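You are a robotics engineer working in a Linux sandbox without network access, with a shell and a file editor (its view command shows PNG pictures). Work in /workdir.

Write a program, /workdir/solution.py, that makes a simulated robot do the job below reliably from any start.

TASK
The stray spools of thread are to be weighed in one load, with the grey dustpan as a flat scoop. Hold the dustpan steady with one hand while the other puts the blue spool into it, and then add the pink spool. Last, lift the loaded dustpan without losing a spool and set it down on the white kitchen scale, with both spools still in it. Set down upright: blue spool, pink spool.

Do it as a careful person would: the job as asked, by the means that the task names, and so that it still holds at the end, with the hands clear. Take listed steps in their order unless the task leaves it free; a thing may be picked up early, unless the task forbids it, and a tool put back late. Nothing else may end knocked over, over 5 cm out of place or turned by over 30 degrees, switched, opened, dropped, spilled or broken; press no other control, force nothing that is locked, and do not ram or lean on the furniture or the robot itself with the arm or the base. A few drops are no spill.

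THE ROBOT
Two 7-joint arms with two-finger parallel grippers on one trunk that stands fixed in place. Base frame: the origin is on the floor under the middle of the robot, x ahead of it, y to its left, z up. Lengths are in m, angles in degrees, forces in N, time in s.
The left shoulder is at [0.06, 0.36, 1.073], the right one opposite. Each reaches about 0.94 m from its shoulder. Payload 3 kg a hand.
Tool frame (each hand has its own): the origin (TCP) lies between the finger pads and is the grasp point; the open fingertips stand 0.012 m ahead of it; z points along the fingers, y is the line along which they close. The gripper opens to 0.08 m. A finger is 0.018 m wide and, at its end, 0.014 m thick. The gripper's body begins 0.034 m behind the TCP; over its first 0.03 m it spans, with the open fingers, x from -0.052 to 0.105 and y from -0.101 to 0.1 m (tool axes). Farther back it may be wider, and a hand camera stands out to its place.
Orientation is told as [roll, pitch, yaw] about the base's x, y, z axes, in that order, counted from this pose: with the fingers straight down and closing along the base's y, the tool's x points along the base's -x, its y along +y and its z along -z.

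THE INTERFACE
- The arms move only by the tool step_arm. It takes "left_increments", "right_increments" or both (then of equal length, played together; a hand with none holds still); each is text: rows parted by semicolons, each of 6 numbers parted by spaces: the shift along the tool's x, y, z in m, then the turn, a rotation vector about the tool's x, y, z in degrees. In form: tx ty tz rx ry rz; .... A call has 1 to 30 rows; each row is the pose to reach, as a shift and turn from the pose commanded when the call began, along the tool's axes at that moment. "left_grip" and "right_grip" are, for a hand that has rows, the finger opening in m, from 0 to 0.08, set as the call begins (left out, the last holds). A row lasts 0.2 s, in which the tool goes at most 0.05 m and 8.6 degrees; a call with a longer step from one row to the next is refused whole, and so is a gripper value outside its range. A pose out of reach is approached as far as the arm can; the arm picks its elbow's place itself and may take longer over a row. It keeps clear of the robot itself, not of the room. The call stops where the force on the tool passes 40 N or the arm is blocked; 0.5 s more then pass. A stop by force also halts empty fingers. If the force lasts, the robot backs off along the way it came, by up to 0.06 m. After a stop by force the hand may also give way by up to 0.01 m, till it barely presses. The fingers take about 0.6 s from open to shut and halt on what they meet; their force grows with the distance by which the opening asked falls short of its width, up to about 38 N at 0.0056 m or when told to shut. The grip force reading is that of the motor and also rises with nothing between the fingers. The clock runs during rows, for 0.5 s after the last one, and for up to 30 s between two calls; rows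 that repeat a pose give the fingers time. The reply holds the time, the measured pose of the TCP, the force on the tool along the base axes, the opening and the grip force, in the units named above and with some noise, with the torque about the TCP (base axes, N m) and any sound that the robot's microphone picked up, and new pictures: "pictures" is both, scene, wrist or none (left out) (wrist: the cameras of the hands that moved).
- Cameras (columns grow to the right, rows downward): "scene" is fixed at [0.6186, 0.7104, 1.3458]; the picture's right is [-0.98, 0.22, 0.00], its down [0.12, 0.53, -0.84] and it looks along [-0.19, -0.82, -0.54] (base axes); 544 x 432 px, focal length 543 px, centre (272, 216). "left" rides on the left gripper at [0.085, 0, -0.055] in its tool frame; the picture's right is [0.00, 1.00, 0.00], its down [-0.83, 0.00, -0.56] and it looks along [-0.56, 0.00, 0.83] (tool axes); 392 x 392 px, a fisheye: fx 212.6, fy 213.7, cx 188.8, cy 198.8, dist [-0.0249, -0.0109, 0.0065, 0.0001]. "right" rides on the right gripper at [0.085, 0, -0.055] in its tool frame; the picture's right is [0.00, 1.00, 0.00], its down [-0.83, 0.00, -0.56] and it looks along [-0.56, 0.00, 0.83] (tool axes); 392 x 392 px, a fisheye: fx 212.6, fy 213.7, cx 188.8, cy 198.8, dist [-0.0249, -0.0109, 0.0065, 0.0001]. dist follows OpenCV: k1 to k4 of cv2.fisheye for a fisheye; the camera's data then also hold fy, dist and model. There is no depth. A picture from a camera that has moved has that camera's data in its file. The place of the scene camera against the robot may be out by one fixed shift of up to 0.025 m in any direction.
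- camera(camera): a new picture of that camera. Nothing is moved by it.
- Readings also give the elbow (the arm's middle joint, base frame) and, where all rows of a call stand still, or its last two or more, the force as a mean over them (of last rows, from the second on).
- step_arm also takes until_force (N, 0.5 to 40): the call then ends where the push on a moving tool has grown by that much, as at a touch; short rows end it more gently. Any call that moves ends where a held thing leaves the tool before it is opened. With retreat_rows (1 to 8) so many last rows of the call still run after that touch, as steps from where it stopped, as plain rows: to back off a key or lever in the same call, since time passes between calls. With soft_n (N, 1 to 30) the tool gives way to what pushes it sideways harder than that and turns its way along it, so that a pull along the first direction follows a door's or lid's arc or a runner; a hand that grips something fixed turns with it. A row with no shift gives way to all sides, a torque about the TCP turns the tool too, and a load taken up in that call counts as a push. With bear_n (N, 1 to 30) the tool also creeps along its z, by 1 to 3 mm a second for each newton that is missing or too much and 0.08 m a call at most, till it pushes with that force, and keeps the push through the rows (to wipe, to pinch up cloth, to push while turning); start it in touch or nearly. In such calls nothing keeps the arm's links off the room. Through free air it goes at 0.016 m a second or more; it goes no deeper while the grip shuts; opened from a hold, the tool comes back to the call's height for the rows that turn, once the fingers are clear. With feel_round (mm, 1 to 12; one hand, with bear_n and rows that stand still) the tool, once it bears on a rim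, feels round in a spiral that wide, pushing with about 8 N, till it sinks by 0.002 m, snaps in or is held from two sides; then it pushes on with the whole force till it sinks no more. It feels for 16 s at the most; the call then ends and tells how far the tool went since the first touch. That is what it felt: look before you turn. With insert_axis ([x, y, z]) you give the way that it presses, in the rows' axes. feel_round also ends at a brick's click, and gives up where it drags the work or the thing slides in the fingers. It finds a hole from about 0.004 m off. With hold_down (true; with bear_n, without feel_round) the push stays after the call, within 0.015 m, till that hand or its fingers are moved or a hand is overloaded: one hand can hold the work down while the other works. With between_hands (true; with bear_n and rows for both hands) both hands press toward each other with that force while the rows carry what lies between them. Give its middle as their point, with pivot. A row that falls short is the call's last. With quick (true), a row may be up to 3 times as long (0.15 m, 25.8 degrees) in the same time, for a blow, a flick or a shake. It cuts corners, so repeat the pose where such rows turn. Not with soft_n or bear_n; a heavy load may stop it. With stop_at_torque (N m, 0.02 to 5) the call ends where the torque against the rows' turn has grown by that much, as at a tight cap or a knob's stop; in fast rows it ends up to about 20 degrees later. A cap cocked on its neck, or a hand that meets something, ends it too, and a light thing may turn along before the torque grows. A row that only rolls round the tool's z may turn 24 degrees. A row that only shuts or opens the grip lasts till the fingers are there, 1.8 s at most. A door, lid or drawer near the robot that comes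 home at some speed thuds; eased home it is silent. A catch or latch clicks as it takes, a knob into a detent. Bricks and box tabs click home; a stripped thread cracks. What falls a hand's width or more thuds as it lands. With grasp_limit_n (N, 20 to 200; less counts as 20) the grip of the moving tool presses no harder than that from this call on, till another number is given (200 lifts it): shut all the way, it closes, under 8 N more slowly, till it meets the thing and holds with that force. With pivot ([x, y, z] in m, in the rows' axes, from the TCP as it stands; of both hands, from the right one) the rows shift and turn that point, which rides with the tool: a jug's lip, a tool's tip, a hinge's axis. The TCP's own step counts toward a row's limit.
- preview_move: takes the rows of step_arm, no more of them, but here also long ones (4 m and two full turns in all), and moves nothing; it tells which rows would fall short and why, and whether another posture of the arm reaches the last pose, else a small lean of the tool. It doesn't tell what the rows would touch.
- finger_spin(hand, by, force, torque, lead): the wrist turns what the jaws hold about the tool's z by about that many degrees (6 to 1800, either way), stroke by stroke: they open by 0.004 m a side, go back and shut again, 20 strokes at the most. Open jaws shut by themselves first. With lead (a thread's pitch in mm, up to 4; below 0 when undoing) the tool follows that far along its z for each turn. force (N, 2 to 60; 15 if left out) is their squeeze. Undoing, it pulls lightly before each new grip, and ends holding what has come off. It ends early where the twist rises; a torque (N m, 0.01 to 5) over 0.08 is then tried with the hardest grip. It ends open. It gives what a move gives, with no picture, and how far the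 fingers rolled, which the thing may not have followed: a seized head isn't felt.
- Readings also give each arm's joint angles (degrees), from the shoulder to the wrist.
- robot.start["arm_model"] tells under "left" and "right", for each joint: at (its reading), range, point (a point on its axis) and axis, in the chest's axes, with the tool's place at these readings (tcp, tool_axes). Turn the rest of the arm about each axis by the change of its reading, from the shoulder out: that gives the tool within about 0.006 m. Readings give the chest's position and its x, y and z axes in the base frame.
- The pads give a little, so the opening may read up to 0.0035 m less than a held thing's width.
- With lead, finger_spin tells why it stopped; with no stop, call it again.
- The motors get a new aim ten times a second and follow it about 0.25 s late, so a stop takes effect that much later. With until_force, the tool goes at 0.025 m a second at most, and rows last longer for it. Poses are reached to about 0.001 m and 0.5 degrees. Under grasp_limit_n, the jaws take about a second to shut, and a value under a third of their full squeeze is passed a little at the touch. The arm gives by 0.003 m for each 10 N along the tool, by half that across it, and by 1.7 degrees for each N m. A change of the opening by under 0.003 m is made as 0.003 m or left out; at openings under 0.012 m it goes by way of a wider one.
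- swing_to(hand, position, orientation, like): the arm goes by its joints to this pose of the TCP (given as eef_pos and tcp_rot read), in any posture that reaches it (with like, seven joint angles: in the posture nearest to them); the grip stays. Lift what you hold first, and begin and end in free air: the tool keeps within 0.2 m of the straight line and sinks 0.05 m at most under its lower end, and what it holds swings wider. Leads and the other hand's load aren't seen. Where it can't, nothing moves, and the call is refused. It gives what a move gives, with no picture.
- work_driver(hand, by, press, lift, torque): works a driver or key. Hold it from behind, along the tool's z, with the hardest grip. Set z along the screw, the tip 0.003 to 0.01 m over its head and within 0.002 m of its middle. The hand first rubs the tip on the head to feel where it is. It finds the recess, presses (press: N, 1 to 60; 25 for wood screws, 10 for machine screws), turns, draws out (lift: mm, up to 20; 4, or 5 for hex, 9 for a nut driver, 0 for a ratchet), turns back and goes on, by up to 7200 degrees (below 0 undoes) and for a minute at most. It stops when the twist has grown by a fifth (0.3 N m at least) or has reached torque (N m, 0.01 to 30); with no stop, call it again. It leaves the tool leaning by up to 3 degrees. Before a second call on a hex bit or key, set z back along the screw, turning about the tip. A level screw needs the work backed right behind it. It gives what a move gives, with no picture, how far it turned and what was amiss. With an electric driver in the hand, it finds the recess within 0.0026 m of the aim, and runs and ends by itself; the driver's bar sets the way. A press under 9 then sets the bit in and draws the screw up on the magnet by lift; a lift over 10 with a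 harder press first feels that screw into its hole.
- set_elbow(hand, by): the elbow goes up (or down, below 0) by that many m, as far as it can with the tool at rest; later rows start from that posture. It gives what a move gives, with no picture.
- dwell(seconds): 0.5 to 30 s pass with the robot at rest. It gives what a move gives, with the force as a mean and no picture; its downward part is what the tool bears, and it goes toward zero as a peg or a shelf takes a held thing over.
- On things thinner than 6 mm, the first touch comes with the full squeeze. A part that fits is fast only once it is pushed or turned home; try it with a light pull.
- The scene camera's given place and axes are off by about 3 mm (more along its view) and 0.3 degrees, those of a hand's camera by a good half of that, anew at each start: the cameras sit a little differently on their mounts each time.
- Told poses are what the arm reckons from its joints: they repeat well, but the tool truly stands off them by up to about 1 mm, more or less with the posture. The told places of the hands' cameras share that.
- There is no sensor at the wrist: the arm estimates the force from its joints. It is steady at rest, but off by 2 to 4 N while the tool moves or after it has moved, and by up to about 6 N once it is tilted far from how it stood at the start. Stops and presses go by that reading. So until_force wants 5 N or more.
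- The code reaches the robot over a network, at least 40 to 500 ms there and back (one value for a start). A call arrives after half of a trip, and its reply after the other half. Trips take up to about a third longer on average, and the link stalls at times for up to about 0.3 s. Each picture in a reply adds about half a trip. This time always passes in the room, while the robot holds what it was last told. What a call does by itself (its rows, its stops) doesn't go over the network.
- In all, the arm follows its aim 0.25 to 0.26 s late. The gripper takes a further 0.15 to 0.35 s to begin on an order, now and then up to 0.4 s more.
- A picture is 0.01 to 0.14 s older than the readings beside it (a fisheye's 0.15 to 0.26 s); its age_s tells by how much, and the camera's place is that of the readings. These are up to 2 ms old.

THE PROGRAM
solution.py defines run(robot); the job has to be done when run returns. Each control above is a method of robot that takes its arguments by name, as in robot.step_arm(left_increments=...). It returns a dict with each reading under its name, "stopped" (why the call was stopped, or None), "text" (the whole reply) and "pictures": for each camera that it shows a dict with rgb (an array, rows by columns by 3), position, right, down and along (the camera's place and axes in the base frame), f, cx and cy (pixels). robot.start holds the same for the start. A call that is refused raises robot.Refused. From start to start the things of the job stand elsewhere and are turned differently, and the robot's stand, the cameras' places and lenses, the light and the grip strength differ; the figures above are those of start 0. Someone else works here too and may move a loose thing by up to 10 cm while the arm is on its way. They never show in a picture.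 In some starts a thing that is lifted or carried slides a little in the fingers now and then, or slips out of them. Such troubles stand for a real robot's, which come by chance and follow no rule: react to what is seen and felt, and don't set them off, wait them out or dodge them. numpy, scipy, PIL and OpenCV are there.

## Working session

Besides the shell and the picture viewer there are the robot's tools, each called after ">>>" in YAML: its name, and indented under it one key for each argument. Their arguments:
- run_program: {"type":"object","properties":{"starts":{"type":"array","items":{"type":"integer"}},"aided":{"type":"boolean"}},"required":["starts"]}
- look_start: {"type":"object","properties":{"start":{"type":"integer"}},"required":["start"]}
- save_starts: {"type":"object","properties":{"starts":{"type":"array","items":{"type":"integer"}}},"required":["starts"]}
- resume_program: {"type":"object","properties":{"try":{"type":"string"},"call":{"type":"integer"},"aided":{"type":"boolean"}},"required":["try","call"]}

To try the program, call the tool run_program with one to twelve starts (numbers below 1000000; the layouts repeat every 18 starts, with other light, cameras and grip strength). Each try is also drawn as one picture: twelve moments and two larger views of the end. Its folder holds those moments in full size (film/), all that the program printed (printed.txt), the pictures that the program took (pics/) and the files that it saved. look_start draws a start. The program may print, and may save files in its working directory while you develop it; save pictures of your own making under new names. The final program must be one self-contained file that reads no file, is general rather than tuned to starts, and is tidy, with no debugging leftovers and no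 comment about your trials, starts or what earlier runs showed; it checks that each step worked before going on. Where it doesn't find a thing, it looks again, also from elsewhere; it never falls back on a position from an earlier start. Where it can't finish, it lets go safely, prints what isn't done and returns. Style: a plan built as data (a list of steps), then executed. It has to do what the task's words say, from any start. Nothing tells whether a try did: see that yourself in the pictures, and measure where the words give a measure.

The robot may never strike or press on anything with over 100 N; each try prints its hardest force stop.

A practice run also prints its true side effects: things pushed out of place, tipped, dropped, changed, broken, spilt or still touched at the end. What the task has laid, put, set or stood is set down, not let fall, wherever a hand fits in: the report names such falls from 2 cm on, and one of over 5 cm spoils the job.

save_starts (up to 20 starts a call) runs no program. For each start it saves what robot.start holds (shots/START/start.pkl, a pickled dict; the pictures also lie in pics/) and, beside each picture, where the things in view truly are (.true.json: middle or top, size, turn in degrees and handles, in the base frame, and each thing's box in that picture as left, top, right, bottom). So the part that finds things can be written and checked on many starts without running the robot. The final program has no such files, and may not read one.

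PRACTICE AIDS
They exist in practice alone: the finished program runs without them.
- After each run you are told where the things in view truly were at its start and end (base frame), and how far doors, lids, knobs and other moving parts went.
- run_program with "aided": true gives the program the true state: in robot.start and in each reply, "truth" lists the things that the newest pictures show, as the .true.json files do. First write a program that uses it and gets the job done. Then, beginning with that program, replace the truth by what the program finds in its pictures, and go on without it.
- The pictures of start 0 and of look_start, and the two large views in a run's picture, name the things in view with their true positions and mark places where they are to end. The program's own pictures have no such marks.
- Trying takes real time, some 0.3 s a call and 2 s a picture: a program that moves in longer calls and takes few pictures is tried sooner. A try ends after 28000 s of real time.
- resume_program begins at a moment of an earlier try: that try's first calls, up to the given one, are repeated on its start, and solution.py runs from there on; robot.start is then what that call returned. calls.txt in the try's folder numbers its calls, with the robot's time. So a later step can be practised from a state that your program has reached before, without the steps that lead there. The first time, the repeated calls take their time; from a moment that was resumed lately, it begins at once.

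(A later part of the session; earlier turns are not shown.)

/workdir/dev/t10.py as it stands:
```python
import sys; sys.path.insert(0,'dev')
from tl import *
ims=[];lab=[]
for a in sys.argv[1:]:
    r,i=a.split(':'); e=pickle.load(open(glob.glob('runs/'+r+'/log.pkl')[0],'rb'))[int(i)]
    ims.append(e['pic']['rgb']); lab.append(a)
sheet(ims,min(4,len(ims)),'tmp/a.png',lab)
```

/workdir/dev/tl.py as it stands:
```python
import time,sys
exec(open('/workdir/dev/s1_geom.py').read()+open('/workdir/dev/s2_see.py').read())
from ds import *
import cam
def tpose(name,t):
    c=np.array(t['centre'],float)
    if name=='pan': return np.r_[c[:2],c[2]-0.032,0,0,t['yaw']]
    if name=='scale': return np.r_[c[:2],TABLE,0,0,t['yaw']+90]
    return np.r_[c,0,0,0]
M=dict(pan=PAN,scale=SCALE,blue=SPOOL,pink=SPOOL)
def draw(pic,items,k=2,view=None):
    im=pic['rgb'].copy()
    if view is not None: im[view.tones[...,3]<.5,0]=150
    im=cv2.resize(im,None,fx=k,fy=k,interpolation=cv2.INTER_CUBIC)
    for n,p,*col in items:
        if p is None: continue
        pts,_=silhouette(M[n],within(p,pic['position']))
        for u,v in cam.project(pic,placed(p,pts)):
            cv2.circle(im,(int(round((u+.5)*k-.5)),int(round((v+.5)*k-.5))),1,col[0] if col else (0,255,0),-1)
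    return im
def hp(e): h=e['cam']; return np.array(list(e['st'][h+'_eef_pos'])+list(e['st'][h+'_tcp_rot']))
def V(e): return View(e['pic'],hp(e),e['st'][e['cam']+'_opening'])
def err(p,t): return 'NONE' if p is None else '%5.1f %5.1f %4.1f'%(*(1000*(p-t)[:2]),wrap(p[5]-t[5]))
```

>>> run_program:
  starts: [11,14,3,6,9,10]
  aided: true

```text
start 11: the program ran to its end; ended at 522 s after 305 calls; force stops 0; side effects: none; picture: runs/023_start11/film.png
truly, at the start (base frame, m): dustpan middle [0.385, 0.229, 0.772], turned -89.0 degrees; thread spool middle [0.496, -0.118, 0.761], turned -112.0 degrees; dustpan top [0.386, 0.191, 0.745], turned -89.0 degrees; thread spool middle [0.547, -0.011, 0.761], turned 90.0 degrees; kitchen scale pan top [0.713, -0.22, 0.758], turned -90.0 degrees; kitchen scale tare button middle [0.613, -0.285, 0.759], slid to -0.0 (shut 0.0, open 0.002); kitchen scale middle [0.695, -0.22, 0.749], turned -90.0 degrees; lint roller middle [0.671, 0.473, 0.763], turned -69.0 degrees; sticky roll middle [0.751, 0.503, 0.763], turned to -0.0 degrees (shut 0.0, open 360.0); lot card middle [0.885, -0.18, 0.741], turned -93.0 degrees; flat poly bag middle [0.772, 0.081, 0.742], its own corners [[0.586, 0.204, 0.744], [0.595, -0.055, 0.747], [0.968, -0.043, 0.74], [0.959, 0.217, 0.741]], 100% lying open
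truly, at the end (base frame, m): dustpan middle [0.687, -0.198, 0.79], turned -5.0 degrees; thread spool middle [0.758, -0.163, 0.783], turned 129.0 degrees; dustpan top [0.725, -0.201, 0.763], turned -5.0 degrees; thread spool middle [0.731, -0.235, 0.783], turned -169.0 degrees; kitchen scale pan top [0.713, -0.22, 0.758], turned -90.0 degrees; kitchen scale tare button middle [0.613, -0.285, 0.759], slid to -0.0 (shut 0.0, open 0.002); kitchen scale middle [0.695, -0.22, 0.749], turned -90.0 degrees; lint roller middle [0.671, 0.473, 0.763], turned -69.0 degrees; lot card middle [0.885, -0.18, 0.741], turned -93.0 degrees; flat poly bag middle [0.773, 0.081, 0.742], its own corners [[0.586, 0.204, 0.744], [0.595, -0.055, 0.747], [0.968, -0.043, 0.74], [0.959, 0.217, 0.74]], 100% lying open; sticky roll middle [0.751, 0.503, 0.763], turned to -0.0 degrees (shut 0.0, open 360.0); ink pad middle [0.975, -0.335, 0.748], turned -90.0 degrees
truly, parts that move: kitchen scale tare button slides from 0 (shut) to 2 (open) mm: -0 at the start, -0 to -0 on the way, -0 at the end; sticky roll turns from 0 (shut) to 360 (open) degrees: -0 at the start, -0 to -0 on the way, -0 at the end
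practice pan drop at [0.55, -0.01, 0.78, -0.2, -0.2, -43.61]
Trouble: the left hand is empty but should hold the dustpan.
The dustpan slid in the fingers; gripping it anew.
The dustpan slid in the fingers; gripping it anew.
Done: the dustpan is on the scale with both spools upright in it.

start 14: the program ran to its end; ended at 636 s after 377 calls; force stops 1, the hardest at 40 N; side effects: thread blue tipped; picture: runs/023_start14/film.png
truly, at the start (base frame, m): dustpan middle [0.43, 0.258, 0.772], turned -90.0 degrees; thread spool middle [0.548, 0.011, 0.761], turned 77.0 degrees; dustpan top [0.43, 0.22, 0.745], turned -90.0 degrees; thread spool middle [0.393, -0.245, 0.761], turned -23.0 degrees; kitchen scale pan top [0.713, -0.22, 0.758], turned -90.0 degrees; kitchen scale tare button middle [0.613, -0.285, 0.759], slid to -0.0 (shut 0.0, open 0.002); kitchen scale middle [0.695, -0.22, 0.749], turned -90.0 degrees; lint roller middle [0.672, 0.473, 0.763], turned -69.0 degrees; flat poly bag middle [0.772, 0.08, 0.742], its own corners [[0.586, 0.204, 0.744], [0.595, -0.055, 0.747], [0.968, -0.043, 0.74], [0.959, 0.217, 0.741]], 100% lying open; sticky roll middle [0.752, 0.503, 0.763], turned to -0.0 degrees (shut 0.0, open 360.0); lot card middle [0.885, -0.18, 0.741], turned -93.0 degrees
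truly, at the end (base frame, m): dustpan middle [0.531, 0.318, 0.772], turned -82.0 degrees; thread spool middle [0.604, 0.344, 0.757], turned -82.0 degrees; dustpan top [0.536, 0.281, 0.745], turned -82.0 degrees; thread spool middle [0.523, 0.005, 0.761], turned 115.0 degrees; kitchen scale pan top [0.713, -0.22, 0.758], turned -90.0 degrees; kitchen scale tare button middle [0.613, -0.285, 0.759], slid to -0.0 (shut 0.0, open 0.002); lint roller middle [0.672, 0.473, 0.763], turned -69.0 degrees; sticky roll middle [0.752, 0.503, 0.763], turned to -0.0 degrees (shut 0.0, open 360.0); kitchen scale middle [0.695, -0.22, 0.749], turned -90.0 degrees
truly, parts that move: kitchen scale tare button slides from 0 (shut) to 2 (open) mm: -0 at the start, -0 to -0 on the way, -0 at the end; sticky roll turns from 0 (shut) to 360 (open) degrees: -0 at the start, -0 to -0 on the way, -0 at the end
practice pan drop at [0.62, -0.07, 0.78, 0.0, -0.1, -28.2]
The dustpan slid in the fingers; gripping it anew.
Trouble: the dustpan doesn't sit in the hand as it should.
Trouble: still to be done: stand the blue spool up if it has fallen.
Trouble: the right hand didn't get to its place (out of reach).
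Trouble: the right hand didn't get to its place (out of reach).
Trouble: the right hand didn't get to its place (out of reach).
Trouble: the right hand didn't get to its place (out of reach).
Trouble: the right hand didn't get to its place (out of reach).
Trouble: the right hand didn't get to its place (out of reach).
Trouble: the right hand didn't get to its place (out of reach).
Trouble: the right hand didn't get to its place (out of reach).
Trouble: the right hand didn't get to its place (out of reach).
Trouble: the right hand didn't get to its place (out of reach).
Not done: stand the blue spool up if it has fallen; hold the dustpan steady; stand the blue spool in the dustpan; stand the pink spool in the dustpan; set the loaded dustpan on the scale.

start 3: the program ran to its end; ended at 241 s after 138 calls; force stops 0; side effects: none; picture: runs/023_start3/film.png
truly, at the start (base frame, m): dustpan middle [0.48, 0.258, 0.772], turned -90.0 degrees; thread spool middle [0.471, -0.249, 0.761], turned 109.0 degrees; dustpan top [0.48, 0.22, 0.745], turned -90.0 degrees; thread spool middle [0.383, -0.092, 0.761], turned -165.0 degrees; kitchen scale pan top [0.763, -0.22, 0.758], turned -90.0 degrees; kitchen scale tare button middle [0.663, -0.285, 0.759], slid to -0.0 (shut 0.0, open 0.002); flat poly bag middle [0.822, 0.081, 0.742], its own corners [[0.636, 0.204, 0.744], [0.645, -0.055, 0.747], [1.018, -0.043, 0.74], [1.009, 0.217, 0.741]], 100% lying open; kitchen scale middle [0.745, -0.22, 0.749], turned -90.0 degrees; lint roller middle [0.721, 0.473, 0.763], turned -69.0 degrees; sticky roll middle [0.801, 0.503, 0.763], turned to -0.0 degrees (shut 0.0, open 360.0)
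truly, at the end (base frame, m): dustpan middle [0.743, -0.156, 0.79], turned -45.0 degrees; thread spool middle [0.817, -0.142, 0.783], turned 165.0 degrees; dustpan top [0.77, -0.183, 0.763], turned -45.0 degrees; thread spool middle [0.758, -0.221, 0.783], turned -98.0 degrees; kitchen scale pan top [0.763, -0.22, 0.758], turned -90.0 degrees; kitchen scale tare button middle [0.663, -0.285, 0.759], slid to -0.0 (shut 0.0, open 0.002); kitchen scale middle [0.745, -0.22, 0.749], turned -90.0 degrees; lot card middle [0.935, -0.18, 0.741], turned -93.0 degrees; lint roller middle [0.721, 0.473, 0.763], turned -69.0 degrees; flat poly bag middle [0.822, 0.081, 0.742], its own corners [[0.636, 0.204, 0.744], [0.645, -0.055, 0.746], [1.018, -0.043, 0.74], [1.009, 0.217, 0.74]], 100% lying open; ink pad middle [1.025, -0.335, 0.748], turned -90.0 degrees
truly, parts that move: kitchen scale tare button slides from 0 (shut) to 2 (open) mm: -0 at the start, -0 to -0 on the way, -0 at the end; sticky roll turns from 0 (shut) to 360 (open) degrees: -0 at the start, -0 to -0 on the way, -0 at the end
practice pan drop at [0.65, -0.06, 0.78, 0.2, 0.4, -54.19]
Trouble: the left hand is empty but should hold the dustpan.
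Done: the dustpan is on the scale with both spools upright in it.

start 6: the program ran to its end; ended at 219 s after 144 calls; force stops 0; side effects: none; picture: runs/023_start6/film.png
truly, at the start (base frame, m): dustpan middle [0.38, 0.308, 0.772], turned -90.0 degrees; thread spool middle [0.414, 0.031, 0.761], turned 117.0 degrees; dustpan top [0.38, 0.27, 0.745], turned -90.0 degrees; thread spool middle [0.273, -0.053, 0.761], turned 1.0 degrees; kitchen scale pan top [0.663, -0.17, 0.758], turned -90.0 degrees; kitchen scale middle [0.645, -0.17, 0.749], turned -90.0 degrees; kitchen scale tare button middle [0.563, -0.235, 0.759], slid to -0.0 (shut 0.0, open 0.002); lint roller middle [0.621, 0.523, 0.763], turned -69.0 degrees; lot card middle [0.835, -0.13, 0.741], turned -93.0 degrees; sticky roll middle [0.701, 0.553, 0.763], turned to -0.0 degrees (shut 0.0, open 360.0); flat poly bag middle [0.722, 0.131, 0.742], its own corners [[0.536, 0.254, 0.744], [0.545, -0.005, 0.747], [0.918, 0.007, 0.74], [0.909, 0.267, 0.741]], 100% lying open; lid middle [0.965, -0.06, 0.796], turned -90.0 degrees; ink pad middle [0.925, -0.285, 0.748], turned -90.0 degrees; rubber stamp middle [0.965, -0.175, 0.779], turned -82.0 degrees; button tub middle [0.965, -0.06, 0.769], turned -90.0 degrees
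truly, at the end (base frame, m): dustpan middle [0.641, -0.17, 0.79], turned -5.0 degrees; thread spool middle [0.701, -0.123, 0.783], turned -138.0 degrees; dustpan top [0.679, -0.173, 0.763], turned -5.0 degrees; thread spool middle [0.691, -0.198, 0.783], turned -12.0 degrees; kitchen scale pan top [0.663, -0.17, 0.758], turned -90.0 degrees; kitchen scale tare button middle [0.563, -0.235, 0.759], slid to -0.0 (shut 0.0, open 0.002); kitchen scale middle [0.645, -0.17, 0.749], turned -90.0 degrees; lint roller middle [0.621, 0.523, 0.763], turned -69.0 degrees; lot card middle [0.835, -0.13, 0.741], turned -93.0 degrees; sticky roll middle [0.701, 0.553, 0.763], turned to -0.0 degrees (shut 0.0, open 360.0); flat poly bag middle [0.722, 0.131, 0.742], its own corners [[0.536, 0.254, 0.744], [0.545, -0.005, 0.746], [0.918, 0.007, 0.74], [0.909, 0.267, 0.74]], 100% lying open; ink pad middle [0.925, -0.285, 0.748], turned -90.0 degrees; lid middle [0.965, -0.06, 0.796], turned -90.0 degrees
truly, parts that move: kitchen scale tare button slides from 0 (shut) to 2 (open) mm: -0 at the start, -0 to -0 on the way, -0 at the end; sticky roll turns from 0 (shut) to 360 (open) degrees: -0 at the start, -0 to -0 on the way, -0 at the end
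The dustpan slid in the fingers; gripping it anew.
practice pan drop at [0.57, -0.04, 0.78, -0.0, -0.1, -28.3]
Trouble: the left hand is empty but should hold the dustpan.
Done: the dustpan is on the scale with both spools upright in it.

start 9: the program ran to its end; ended at 229 s after 148 calls; force stops 0; side effects: none; picture: runs/023_start9/film.png
truly, at the start (base frame, m): dustpan middle [0.38, 0.308, 0.772], turned -90.0 degrees; thread spool middle [0.409, -0.077, 0.761], turned 60.0 degrees; dustpan top [0.38, 0.27, 0.745], turned -90.0 degrees; thread spool middle [0.365, -0.215, 0.761], turned 156.0 degrees; kitchen scale pan top [0.663, -0.17, 0.758], turned -90.0 degrees; kitchen scale tare button middle [0.563, -0.235, 0.759], slid to -0.0 (shut 0.0, open 0.002); kitchen scale middle [0.645, -0.17, 0.749], turned -90.0 degrees; flat poly bag middle [0.723, 0.13, 0.742], its own corners [[0.536, 0.254, 0.744], [0.545, -0.005, 0.747], [0.918, 0.007, 0.74], [0.909, 0.267, 0.741]], 100% lying open; lot card middle [0.835, -0.13, 0.741], turned -93.0 degrees; lint roller middle [0.622, 0.523, 0.763], turned -69.0 degrees
truly, at the end (base frame, m): dustpan middle [0.638, -0.168, 0.79], turned -5.0 degrees; thread spool middle [0.695, -0.116, 0.783], turned 161.0 degrees; dustpan top [0.676, -0.171, 0.763], turned -5.0 degrees; thread spool middle [0.697, -0.207, 0.783], turned -79.0 degrees; kitchen scale pan top [0.663, -0.17, 0.758], turned -90.0 degrees; kitchen scale tare button middle [0.563, -0.235, 0.759], slid to -0.0 (shut 0.0, open 0.002); kitchen scale middle [0.645, -0.17, 0.749], turned -90.0 degrees; lint roller middle [0.622, 0.523, 0.763], turned -69.0 degrees; lot card middle [0.835, -0.13, 0.741], turned -93.0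 degrees; sticky roll middle [0.702, 0.553, 0.763], turned to -0.0 degrees (shut 0.0, open 360.0); flat poly bag middle [0.725, 0.131, 0.742], its own corners [[0.538, 0.254, 0.744], [0.548, -0.005, 0.746], [0.921, 0.008, 0.74], [0.912, 0.268, 0.74]], 100% lying open; ink pad middle [0.925, -0.285, 0.748], turned -90.0 degrees
truly, parts that move: kitchen scale tare button slides from 0 (shut) to 2 (open) mm: -0 at the start, -0 to -0 on the way, -0 at the end; sticky roll turns from 0 (shut) to 360 (open) degrees: -0 at the start, -0 to -0 on the way, -0 at the end
The dustpan slid in the fingers; gripping it anew.
practice pan drop at [0.55, -0.02, 0.78, -0.2, -0.1, -31.91]
Trouble: the left hand is empty but should hold the dustpan.
Done: the dustpan is on the scale with both spools upright in it.

start 10: the program ran to its end; ended at 384 s after 202 calls; force stops 0; side effects: none; picture: runs/023_start10/film.png
truly, at the start (base frame, m): dustpan middle [0.351, 0.168, 0.772], turned 102.0 degrees; thread spool middle [0.429, -0.154, 0.761], turned -5.0 degrees; dustpan top [0.343, 0.205, 0.745], turned 102.0 degrees; thread spool middle [0.297, -0.199, 0.761], turned 130.0 degrees; kitchen scale pan top [0.663, -0.22, 0.758], turned -90.0 degrees; kitchen scale tare button middle [0.563, -0.285, 0.759], slid to -0.0 (shut 0.0, open 0.002); kitchen scale middle [0.645, -0.22, 0.749], turned -90.0 degrees; flat poly bag middle [0.722, 0.08, 0.742], its own corners [[0.536, 0.204, 0.744], [0.545, -0.055, 0.747], [0.918, -0.043, 0.74], [0.909, 0.217, 0.741]], 100% lying open; lint roller middle [0.622, 0.473, 0.763], turned -69.0 degrees
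truly, at the end (base frame, m): dustpan middle [0.64, -0.217, 0.79], turned -5.0 degrees; thread spool middle [0.717, -0.172, 0.784], turned 48.0 degrees; dustpan top [0.677, -0.221, 0.763], turned -5.0 degrees; thread spool middle [0.698, -0.261, 0.783], turned 115.0 degrees; kitchen scale pan top [0.663, -0.22, 0.758], turned -90.0 degrees; kitchen scale tare button middle [0.563, -0.285, 0.759], slid to -0.0 (shut 0.0, open 0.002); kitchen scale middle [0.645, -0.22, 0.749], turned -90.0 degrees; lint roller middle [0.622, 0.473, 0.763], turned -69.0 degrees; lot card middle [0.835, -0.18, 0.741], turned -93.0 degrees; sticky roll middle [0.702, 0.503, 0.763], turned to -0.0 degrees (shut 0.0, open 360.0); flat poly bag middle [0.723, 0.08, 0.742], its own corners [[0.537, 0.203, 0.744], [0.545, -0.055, 0.747], [0.918, -0.044, 0.74], [0.91, 0.215, 0.74]], 100% lying open; ink pad middle [0.925, -0.335, 0.748], turned -90.0 degrees
truly, parts that move: kitchen scale tare button slides from 0 (shut) to 2 (open) mm: -0 at the start, -0 to 0.4 on the way, -0 at the end; sticky roll turns from 0 (shut) to 360 (open) degrees: -0 at the start, -0 to -0 on the way, -0 at the end
practice pan drop at [0.54, -0.03, 0.78, 0.1, -0.0, -29.09]
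Trouble: the left hand is empty but should hold the dustpan.
The dustpan slid in the fingers; gripping it anew.
The dustpan slid in the fingers; gripping it anew.
Done: the dustpan is on the scale with both spools upright in it.
```

```bash
cd /workdir; sed -n '/practice pan drop/,$p' runs/023_start14/trace.txt | grep -v -E "LOOK|let_go|survey/|SEE scale" | cut -c1-215 | head -75
```

```text
PRINT practice pan drop at [0.62, -0.07, 0.78, 0.0, -0.1, -28.2]
99 t=149.1 weigh/move_pan/fly_pan/grip l [0.5681, -0.0485, 0.8157] [0.2, -2.8, -28.3] op 0.0450 F [-0.1, 0.1, 0.8] q [67, 42, -30, 104, 30, 39, -8] STOP stopped in row 1 (left hand): the force on the tool passed its
100 t=150.1 weigh/move_pan/fly_pan/grip l [0.5679, -0.0475, 0.8154] [-0.1, -2.7, -28.3] op 0.0216 F [-1.2, 1.7, 2.3] q [66, 42, -29, 104, 30, 39, -8]  ['stops so far: 1, the hardest at 40 N']
   SAG inf ([0.645, -0.091, 0.787], 6)
102 t=151.9 weigh/move_pan/fly_pan/carry/move l [0.5683, -0.0471, 0.8274] [0.1, -3.0, -28.3] op 0.0215 F [0.1, -0.2, -1.4] q [67, 41, -30, 105, 30, 39, -8]  ['stops so far: 1, the hardest at 40 N']
103 t=155.9 weigh/move_pan/fly_pan/carry/move l [0.6107, -0.1432, 0.8281] [-0.1, -3.2, -13.1] op 0.0215 F [0.3, -0.6, -0.6] q [64, 56, -30, 77, 29, 52, 16]  ['stops so far: 1, the hardest at 40 N']
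104 t=157.3 weigh/move_pan/feel/move l [0.6103, -0.143, 0.823] [-0.1, -3.3, -12.6] op 0.0215 F [-0.5, -0.5, -0.2] q [64, 56, -30, 77, 29, 51, 16] STOP stopped in row 4 (left hand): the force on the tool changed by a
PRINT The dustpan slid in the fingers; gripping it anew.
105 t=158.5 weigh/move_pan/grip_to_lift/release/grip l [0.6105, -0.1429, 0.8227] [-0.1, -3.3, -12.6] op 0.0495 F [-0.1, -0.7, 0.2] q [64, 56, -30, 77, 29, 51, 16]  ['stops so far: 1, the hardest at 40 N']
106 t=160.9 weigh/move_pan/grip_to_lift/feel/move l [0.5983, -0.1406, 0.7909] [0.2, -2.7, -13.2] op 0.0495 F [0.1, -1.2, 1.0] q [64, 58, -28, 79, 30, 49, 15]  ['stops so far: 1, the hardest at 40 N']
107 t=162.7 weigh/move_pan/grip_to_lift/feel/move l [0.6145, -0.1439, 0.7912] [-0.2, -2.8, -13.2] op 0.0495 F [-0.8, 0.1, 0.4] q [62, 60, -28, 74, 30, 50, 15]  ['stops so far: 1, the hardest at 40 N']
108 t=164.4 weigh/move_pan/grip_to_lift/close_on/grip l [0.6145, -0.1439, 0.7914] [-0.2, -2.8, -13.2] op 0.0220 F [-0.4, 0.4, 0.2] q [62, 60, -28, 74, 30, 50, 16]  ['stops so far: 1, the hardest at 40 N']
PRINT Trouble: the dustpan doesn't sit in the hand as it should.
   SEE pan [0.691, -0.166, 0.758, 0.0, 0.0, -13.792] q [0.75 1.86] err -5.3 -3.1 yaw -0.8 tilt 0
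   SEE blue [0.766, -0.101, 0.784, 0.0, 0.0, 0.0] q 0.52  err 1.2 -0.4 tilt 90
   SEE pink [0.785, -0.187, 0.776, 0.0, -89.9, -85.696] q 0.38 LYING err -1.8 2.1 tilt 90
120 t=182.9 stand_up/take_spool/grip r [0.4198, -0.1799, 1.0801] [-0.1, -0.1, 0.3] op 0.0555 F [0.3, 0.0, -1.2] q [25, -26, 1, 144, 0, 62, 26]  ['stops so far: 1, the hardest at 40 N']
   RIGHTING_MOVE [0.095, 0.785, -0.187, 0.779, 0.0, 0.0, 94.304, 0.042, 0.52, -0.0, 0.756, 0.0, -0.0, 38.047] 
121 t=186.3 stand_up/take_spool/approach/look_from/travel r [0.7893, -0.2467, 0.9003] [0.2, 0.1, 94.0] op 0.0555 F [-1.0, 0.5, -0.6] q [7, 45, 2, 77, -2, 58, -84]  ['stops so far: 1, the hardest at 40 N']
   SEE pink [0.787, -0.194, 0.777, 0.0, -89.9, -96.228] q 0.53 LYING err 0.4 -5.0 tilt 90
   RIGHTING_MOVE [0.095, 0.787, -0.194, 0.78, 0.0, 0.0, 83.772, 0.042, 0.52, -0.0, 0.756, 0.0, -0.0, 38.047] 
123 t=188.8 stand_up/take_spool/approach/reach/move r [0.7875, -0.1935, 0.8315] [0.0, 0.1, 84.0] op 0.0555 F [0.1, 0.8, -1.2] q [12, 52, 1, 74, -1, 54, -70]  ['stops so far: 1, the hardest at 40 N']
   SEE pink [0.787, -0.189, 0.777, 0.0, -89.9, -97.524] q 0.52 LYING err -0.2 0.2 tilt 90
125 t=190.6 stand_up/take_spool/approach/wait r [0.7875, -0.1936, 0.8316] [0.0, 0.1, 84.1] op 0.0555 F [0.2, 0.8, -1.3] q [12, 52, 1, 74, -1, 54, -70]  ['stops so far: 1, the hardest at 40 N']
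   SEE pink [0.787, -0.189, 0.777, 0.0, -89.9, -98.021] q 0.54 LYING err 0.1 0.3 tilt 90
127 t=192.3 stand_up/take_spool/grip r [0.7875, -0.1936, 0.8316] [0.0, 0.1, 84.1] op 0.0416 F [0.2, 0.8, -1.3] q [12, 52, 1, 74, -1, 54, -70]  ['stops so far: 1, the hardest at 40 N']
128 t=195.6 stand_up/take_spool/feel/move r [0.7873, -0.189, 0.7796] [-0.3, -0.4, 82.0] op 0.0416 F [-0.7, 0.8, -0.2] q [14, 58, 0, 72, 1, 49, -69]  ['stops so far: 1, the hardest at 40 N']
129 t=197.3 stand_up/take_spool/close_on/grip r [0.7873, -0.189, 0.7795] [-0.3, -0.4, 82.0] op 0.0153 F [-0.5, 0.8, -0.2] q [14, 58, 0, 72, 1, 49, -69]  ['stops so far: 1, the hardest at 40 N']
130 t=199.9 stand_up/put_spool/reach/move r [0.7868, -0.1886, 0.8444] [-0.3, -0.4, 82.0] op 0.0153 F [0.1, 1.1, -0.6] q [13, 51, 0, 75, 1, 54, -69]  ['stops so far: 1, the hardest at 40 N']
131 t=205.5 stand_up/put_spool/reach/move r [0.5206, -0.0001, 0.8215] [-0.1, 0.4, 38.3] op 0.0154 F [-0.5, -0.2, -1.6] q [44, 29, -6, 119, 5, 33, -4]  ['stops so far: 1, the hardest at 40 N']
132 t=209.3 stand_up/put_spool/feel/move r [0.5208, 0.0006, 0.7572] [-0.1, -0.2, 37.8] op 0.0154 F [0.2, -0.5, 4.2] q [43, 37, -5, 117, 6, 25, -4]  ['stops so far: 1, the hardest at 40 N']
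133 t=210.5 stand_up/put_spool/release/grip r [0.5196, 0.0003, 0.7541] [-0.1, -0.2, 37.8] op 0.0404 F [0.3, 0.6, -0.4] q [43, 38, -5, 117, 6, 25, -4]  ['stops so far: 1, the hardest at 40 N']
134 t=213.5 stand_up/put_spool/rise/move r [0.5204, -0.0003, 0.9002] [-0.1, -0.2, 37.8] op 0.0404 F [0.6, 1.0, -2.4] q [44, 19, -6, 120, 3, 41, -2]  ['stops so far: 1, the hardest at 40 N']
135 t=215.3 stand_up/look_from/travel l [0.4197, 0.4797, 1.0402] [-0.2, 0.1, 0.1] op 0.0560 F [0.3, -1.2, 0.5] q [-18, -28, -1, 151, 0, 56, -18]  ['stops so far: 1, the hardest at 40 N']
136 t=216.6 stand_up/look_from/travel r [0.4732, -0.0371, 0.9004] [0.1, 0.0, 37.8] op 0.0404 F [0.2, -0.2, -0.8] q [38, 11, 0, 132, 0, 36, 0]  ['stops so far: 1, the hardest at 40 N']
   SEE pink [0.517, 0.005, 0.754, 0.0, -89.9, -142.141] q 0.53 LYING err 0.8 -0.7 tilt 90
138 t=218.9 stand_up/take_spool/grip r [0.4727, -0.0373, 0.9002] [0.1, 0.0, 38.3] op 0.0564 F [0.6, -0.6, -0.5] q [38, 11, 0, 132, 0, 36, 0]  ['stops so far: 1, the hardest at 40 N']
   RIGHTING_MOVE [0.0, 0.517, 0.005, 0.757, 0.0, -25.0, -142.141, 0.042, 0.52, -0.0, 0.762, 0.0, 52.0, 38.047] 
139 t=223.9 stand_up/take_spool/approach/look_from/travel r [0.5641, 0.0422, 0.8998] [0.0, -12.4, -142.0] op 0.0564 F [0.2, -0.9, -0.2] q [36, 35, 3, 92, -2, 65, -178]  ['stops so far: 1, the hardest at 40 N']
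   SEE pink [0.515, 0.006, 0.754, 0.0, -89.9, -141.901] q 0.68 LYING err -0.9 0.2 tilt 90
   RIGHTING_MOVE [0.0, 0.515, 0.006, 0.757, 0.0, -25.0, -141.901, 0.042, 0.52, -0.0, 0.762, 0.0, 52.0, 38.047] 
141 t=226.6 stand_up/take_spool/approach/reach/move r [0.5148, 0.0064, 0.8098] [0.0, -25.0, -142.1] op 0.0564 F [0.6, -1.9, -2.1] q [37, 41, 2, 96, -1, 68, -178]  ['stops so far: 1, the hardest at 40 N']
   SEE pink [0.515, 0.006, 0.754, 0.0, -89.9, -143.076] q 0.73 LYING err -0.5 0.2 tilt 90
143 t=228.3 stand_up/take_spool/approach/wait r [0.5148, 0.0065, 0.8099] [0.0, -25.0, -142.1] op 0.0564 F [0.5, -1.8, -2.0] q [37, 41, 2, 96, -1, 68, -178]  ['stops so far: 1, the hardest at 40 N']
   SEE pink [0.515, 0.006, 0.754, 0.0, -89.9, -143.008] q 0.72 LYING err -0.5 0.2 tilt 90
145 t=230.3 stand_up/take_spool/grip r [0.5148, 0.0065, 0.8099] [0.0, -25.0, -142.1] op 0.0423 F [0.5, -1.9, -2.0] q [37, 41, 2, 96, -1, 68, -178]  ['stops so far: 1, the hardest at 40 N']
146 t=233.6 stand_up/take_spool/feel/move r [0.5155, 0.0058, 0.7566] [0.0, -25.1, -143.1] op 0.0423 F [1.3, -1.8, 0.2] q [36, 47, 3, 94, -1, 64, -178]  ['stops so far: 1, the hardest at 40 N']
147 t=234.8 stand_up/take_spool/close_on/grip r [0.5155, 0.0058, 0.7568] [0.0, -25.1, -143.1] op 0.0156 F [1.4, -1.9, 0.3] q [36, 47, 3, 94, -1, 64, -178]  ['stops so far: 1, the hardest at 40 N']
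148 t=236.6 stand_up/put_spool/reach/move r [0.5156, 0.0059, 0.7864] [0.0, -25.1, -143.1] op 0.0156 F [0.3, -0.4, -1.9] q [36, 44, 3, 95, -2, 66, -177]  ['stops so far: 1, the hardest at 40 N']
149 t=242.6 stand_up/put_spool/reach/move r [0.5182, 0.0026, 0.7887] [0.0, 13.6, 128.0] op 0.0155 F [-0.8, 0.2, -1.1] q [68, 37, -27, 118, 5, 30, -87]  ['stops so far: 1, the hardest at 40 N']
150 t=248.6 stand_up/put_spool/reach/move r [0.5196, -0.0, 0.7917] [0.1, 52.2, 37.7] op 0.0155 F [1.3, -1.9, -0.6] q [55, 72, -33, 53, 25, 114, -12]  ['stops so far: 1, the hardest at 40 N']
151 t=251.1 stand_up/put_spool/feel/move r [0.5202, 0.0005, 0.7638] [0.1, 51.6, 38.2] op 0.0155 F [1.8, -2.1, -0.7] q [54, 75, -32, 52, 25, 112, -12] STOP stopped in row 9 (right hand): the force on the tool changed
152 t=252.3 stand_up/put_spool/release/grip r [0.5202, 0.0005, 0.7637] [0.1, 51.6, 38.2] op 0.0405 F [1.7, -1.8, -1.1] q [54, 75, -32, 52, 25, 112, -12]  ['stops so far: 1, the hardest at 40 N']
153 t=255.3 stand_up/put_spool/rise/move r [0.5206, 0.0007, 0.8998] [0.1, 51.6, 38.2] op 0.0405 F [1.4, -2.6, -2.1] q [57, 62, -35, 57, 22, 120, -13]  ['stops so far: 1, the hardest at 40 N']
154 t=258.3 stand_up/look_from/travel r [0.4723, -0.037, 0.9001] [0.0, 0.0, 38.2] op 0.0405 F [-0.1, 0.8, -1.4] q [38, 11, 0, 132, 0, 36, 0]  ['stops so far: 1, the hardest at 40 N']
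   SEE pink [0.524, 0.002, 0.762, 0.0, 0.0, 0.0] q 0.62  err -0.0 -1.7 tilt 0
156 t=261.0 turn_pan/travel r [0.4001, -0.3999, 1.0201] [-0.1, -0.2, 35.1] op 0.0405 F [0.5, 1.1, -1.1] q [-6, -34, -1, 159, 0, 54, -41]  ['stops so far: 1, the hardest at 40 N']
157 t=262.0 turn_pan/move_pan/straddle_handle/grip l [0.4199, 0.4799, 1.0402] [0.0, 0.1, 0.1] op 0.0500 F [-0.8, -1.8, 1.0] q [-18, -28, -1, 151, 0, 56, -18]  ['stops so far: 1, the hardest at 40 N']
158 t=265.1 turn_pan/move_pan/straddle_handle/approach/look_from/travel l [0.6125, -0.1288, 0.9695] [-0.1, 0.2, -13.6] op 0.0500 F [-0.1, -0.5, -0.3] q [40, 40, 1, 75, -1, 65, 28]  ['stops so far: 1, the hardest at 
   SEE pan [0.695, -0.162, 0.758, 0.0, 0.0, -13.473] q [0.77 0.84] err -1.2 0.9 yaw -0.5 tilt 0
160 t=268.1 turn_pan/move_pan/straddle_handle/approach/reach/move l [0.6304, -0.1458, 0.8616] [-0.1, -3.0, -13.6] op 0.0500 F [-0.9, -1.0, 0.3] q [41, 51, 1, 72, -2, 54, 30]  ['stops so far: 1, the hardest at 40 N']
   SEE pan [0.696, -0.163, 0.758, 0.0, 0.0, -13.337] q [0.75 0.77] err 0.3 0.2 yaw -0.3 tilt 0
162 t=270.0 turn_pan/move_pan/straddle_handle/approach/wait r [0.4, -0.4001, 1.02] [-0.2, 0.0, 35.2] op 0.0405 F [0.9, -0.1, -1.4] q [-6, -34, -1, 159, -1, 54, -41]  ['stops so far: 1, the hardest at 40 N']
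   SEE pan [0.696, -0.163, 0.758, 0.0, 0.0, -13.462] q [0.73 0.77] err 0.1 -0.2 yaw -0.5 tilt 0
164 t=274.8 turn_pan/move_pan/straddle_handle/feel/move l [0.6302, -0.1472, 0.7913] [-0.1, -3.0, -13.6] op 0.0500 F [0.2, -1.0, 0.9] q [42, 59, 1, 70, -2, 49, 30]  ['stops so far: 1, the hardest at 40 N']
165 t=275.6 turn_pan/move_pan/grip_to_lift/release/grip l [0.6302, -0.1472, 0.7913] [-0.1, -3.0, -13.6] op 0.0500 F [0.2, -0.9, 0.9] q [42, 59, 1, 70, -2, 49, 30]  ['stops so far: 1, the hardest at 40 N']
166 t=276.8 turn_pan/move_pan/grip_to_lift/feel/move l [0.6302, -0.1472, 0.7913] [-0.1, -3.0, -13.6] op 0.0500 F [0.4, -1.2, 0.9] q [42, 59, 1, 70, -2, 49, 30]  ['stops so far: 1, the hardest at 40 N']
167 t=278.6 turn_pan/move_pan/grip_to_lift/feel/move l [0.6474, -0.152, 0.7904] [0.5, -3.1, -13.2] op 0.0500 F [-0.3, -0.2, 0.3] q [41, 63, 0, 61, -3, 53, 30]  ['stops so far: 1, the hardest at 40 N']
168 t=280.3 turn_pan/move_pan/grip_to_lift/close_on/grip l [0.6474, -0.1521, 0.7905] [0.4, -3.1, -13.1] op 0.0220 F [-1.8, 2.1, 4.8] q [41, 63, 0, 61, -3, 53, 30]  ['stops so far: 1, the hardest at 40 N']
   TURN_GOAL [0.53, 0.3187, 0.74, 0.0, -0.0, -82.0] 
170 t=282.9 turn_pan/move_pan/fly_pan/carry/move l [0.6471, -0.1514, 0.8151] [0.1, -2.8, -13.2] op 0.0220 F [-0.5, -0.7, -2.3] q [41, 60, 1, 63, -2, 54, 29]  ['stops so far: 1, the hardest at 40 N']
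   SAG 0.0004 ([0.7, -0.164, 0.814], 0)
172 t=285.3 turn_pan/move_pan/fly_pan/carry/move l [0.6396, -0.1247, 0.8157] [0.1, -3.3, -16.7] op 0.0220 F [-0.2, -1.3, -3.4] q [39, 54, 1, 74, -3, 49, 25]  ['stops so far: 1, the hardest at 40 N']
   SAG 0.0016 ([0.692, -0.141, 0.816], 0)
174 t=287.6 turn_pan/move_pan/fly_pan/carry/move l [0.6327, -0.0975, 0.8158] [-0.2, -2.8, -19.6] op 0.0220 F [-0.8, -0.8, -2.6] q [37, 50, 2, 82, -3, 45, 21]  ['stops so far: 1, the hardest at 40 N']
```

```bash
cd /workdir; sed -n '/practice pan drop/,$p' runs/023_start10/trace.txt | grep -E "PRINT|SAG|move_pan/feel|SEE pan|GOAL" | cut -c1-150 | head -30;  sed -n '/practice pan drop/,$p' runs/023_start11/trace.txt | grep -E "PRINT|move_pan/feel|GOAL|RIGHTING|SAG (inf|0.0[1-9])" | cut -c1-150 | head -20
```

```text
PRINT practice pan drop at [0.54, -0.03, 0.78, 0.1, -0.0, -29.09]
PRINT Trouble: the left hand is empty but should hold the dustpan.
   SEE pan [0.543, -0.026, 0.75, -4.013, -2.409, -29.893] q [0.89 1.96] err -2.1 -0.9 yaw -0.9 tilt 4
   SEE pan [0.543, -0.027, 0.75, -4.011, -2.412, -29.938] q [0.92 0.93] err -2.4 -2.1 yaw -0.9 tilt 4
   SEE pan [0.544, -0.027, 0.75, -4.053, -2.319, -29.441] q [0.92 0.78] err -1.4 -1.6 yaw -0.4 tilt 4
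   SEE pan [0.544, -0.027, 0.75, -4.051, -2.322, -29.483] q [0.92 0.78] err -1.4 -1.7 yaw -0.5 tilt 4
   SCALE_GOAL [0.6393, -0.2172, 0.758, 0.0, 0.0, -5.0] 
   SAG -0.0 ([0.547, -0.028, 0.815], 0)
   SAG 0.0003 ([0.559, -0.052, 0.815], 1)
   SAG 0.0002 ([0.569, -0.076, 0.815], 1)
   SAG 0.0309 ([0.582, -0.101, 0.788], 6)
175 t=333.6 weigh/move_pan/feel/move l [0.5634, -0.1599, 0.8223] [-0.3, -3.2, -10.9] op 0.0216 F [-0.2, 0.1, 1.1] q [51, 48, -6, 86, 4, 44, 33] STOP s
PRINT The dustpan slid in the fingers; gripping it anew.
   SCALE_GOAL [0.6393, -0.2172, 0.758, 0.0, 0.0, -5.0] 
   SAG inf ([0.621, -0.171, 0.815], 1)
183 t=348.9 weigh/move_pan/feel/move l [0.5673, -0.1602, 0.7921] [-0.1, -3.2, -11.0] op 0.0219 F [-1.9, 0.9, 0.0] q [50, 52, -5, 83, 4, 43, 34]  
PRINT The dustpan slid in the fingers; gripping it anew.
   SCALE_GOAL [0.6393, -0.2172, 0.758, 0.0, 0.0, -5.0] 
   SAG 0.0008 ([0.625, -0.171, 0.816], 1)
   SAG 0.0006 ([0.632, -0.195, 0.816], 1)
   SAG -0.0002 ([0.639, -0.217, 0.816], 1)
195 t=369.2 weigh/move_pan/feel/move l [0.5848, -0.2122, 0.7911] [0.1, -3.0, -5.3] op 0.0219 F [-0.7, 1.3, -0.7] q [52, 63, -6, 62, 4, 53, 41]  
   SEE pan [0.638, -0.216, 0.758, 0.0, 0.0, -5.936] q [0.87 0.99] err -2.3 0.8 yaw -0.9 tilt 0
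PRINT Done: the dustpan is on the scale with both spools upright in it.
PRINT practice pan drop at [0.55, -0.01, 0.78, -0.2, -0.2, -43.61]
PRINT Trouble: the left hand is empty but should hold the dustpan.
   RIGHTING_MOVE [0.259, 0.562, 0.05, 0.763, 0.0, 0.0, 134.587, 0.057, 0.36, -0.25, 0.756, 0.0, -0.0, 110.136] 
   RIGHTING_MOVE [0.168, 0.567, 0.05, 0.764, 0.0, 0.0, 135.558, 0.057, 0.36, -0.25, 0.756, 0.0, -0.0, 110.136] 
   RIGHTING_MOVE [0.0, 0.356, -0.24, 0.757, 0.0, -25.0, -159.515, 0.042, 0.36, -0.25, 0.762, 0.0, 52.0, 20.136] 
   RIGHTING_MOVE [0.07, 0.356, -0.24, 0.757, 0.0, 0.0, -160.324, 0.042, 0.36, -0.25, 0.756, 0.0, -0.0, 20.136] 
   RIGHTING_MOVE [0.0, 0.361, -0.252, 0.757, 0.0, -25.0, -159.848, 0.042, 0.36, -0.25, 0.762, 0.0, 52.0, 20.136] 
   RIGHTING_MOVE [0.0, 0.361, -0.254, 0.757, 0.0, -25.0, -159.555, 0.042, 0.36, -0.25, 0.762, 0.0, 52.0, 20.136] 
   TURN_GOAL [0.3828, 0.2481, 0.74, 0.0, -0.0, -90.0] 
   SAG 0.0274 ([0.537, 0.011, 0.776], 6)
164 t=301.1 turn_pan/move_pan/feel/move l [0.4789, 0.0951, 0.8046] [0.0, -3.1, -53.8] op 0.0215 F [-0.6, 0.7, 2.6] q [28, 21, 4, 139, -1, 17, -22] STO
PRINT The dustpan slid in the fingers; gripping it anew.
   TURN_GOAL [0.3828, 0.2481, 0.74, 0.0, -0.0, -90.0] 
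   SAG 0.029 ([0.513, 0.049, 0.773], 0)
172 t=313.3 turn_pan/move_pan/feel/move l [0.4805, 0.0923, 0.7966] [-0.1, -3.0, -53.9] op 0.0218 F [1.6, 1.9, -1.0] q [28, 22, 4, 138, -1, 16, -21] ST
PRINT The dustpan slid in the fingers; gripping it anew.
   TURN_GOAL [0.3828, 0.2481, 0.74, 0.0, -0.0, -90.0] 
202 t=352.5 turn_pan/move_pan/feel/move l [0.3839, 0.3018, 0.7738] [-0.1, -3.3, -90.0] op 0.0221 F [-0.5, 1.3, -2.0] q [-8, 13, 15, 166, -2, 1, -81] S
   SCALE_GOAL [0.6868, -0.1972, 0.758, 0.0, 0.0, -5.0] 
298 t=507.9 weigh/move_pan/feel/move l [0.6322, -0.1926, 0.7921] [0.2, -2.9, -5.2] op 0.0221 F [-1.0, 1.9, -0.7] q [62, 74, -36, 49, 37, 63, 28]  
```

```bash
cd /workdir; grep -B3 "SAG inf" runs/023_start10/trace.txt | cut -c1-120; i=$(grep -B1 "SAG inf" runs/023_start10/trace.txt | grep -o "LOOK#[0-9]*" | cut -d# -f2); python dev/t10.py 023_start10:$((i-2)) 023_start10:$((i-1)) 023_start10:$i 023_start10:$((i+2)); grep -h "^   SAG" runs/01[67]*/trace.txt runs/02*/trace.txt | awk '{v=$2; b=(v=="inf")?"inf":sprintf("%.3f",int(v*250)/250); n[b]++} END{for(k in n) print k,n[k]}' | sort -g | tr '\n' ';'
```

```text
   SCALE_GOAL [0.6393, -0.2172, 0.758, 0.0, 0.0, -5.0] 
181 t=345.6 weigh/move_pan/fly_pan/carry/move l [0.5675, -0.1605, 0.8162] [0.0, -2.9, -11.0] op 0.0219 F [-2.2, 1.4, -2.
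182 LOOK#63 left weigh/move_pan/fly_pan/sag/look
   SAG inf ([0.621, -0.171, 0.815], 1)
-0.000 202;0.000 771;0.004 191;0.008 7;0.012 1;0.016 1;0.020 1;0.024 5;0.028 4;0.040 1;0.052 1;inf 2;
```

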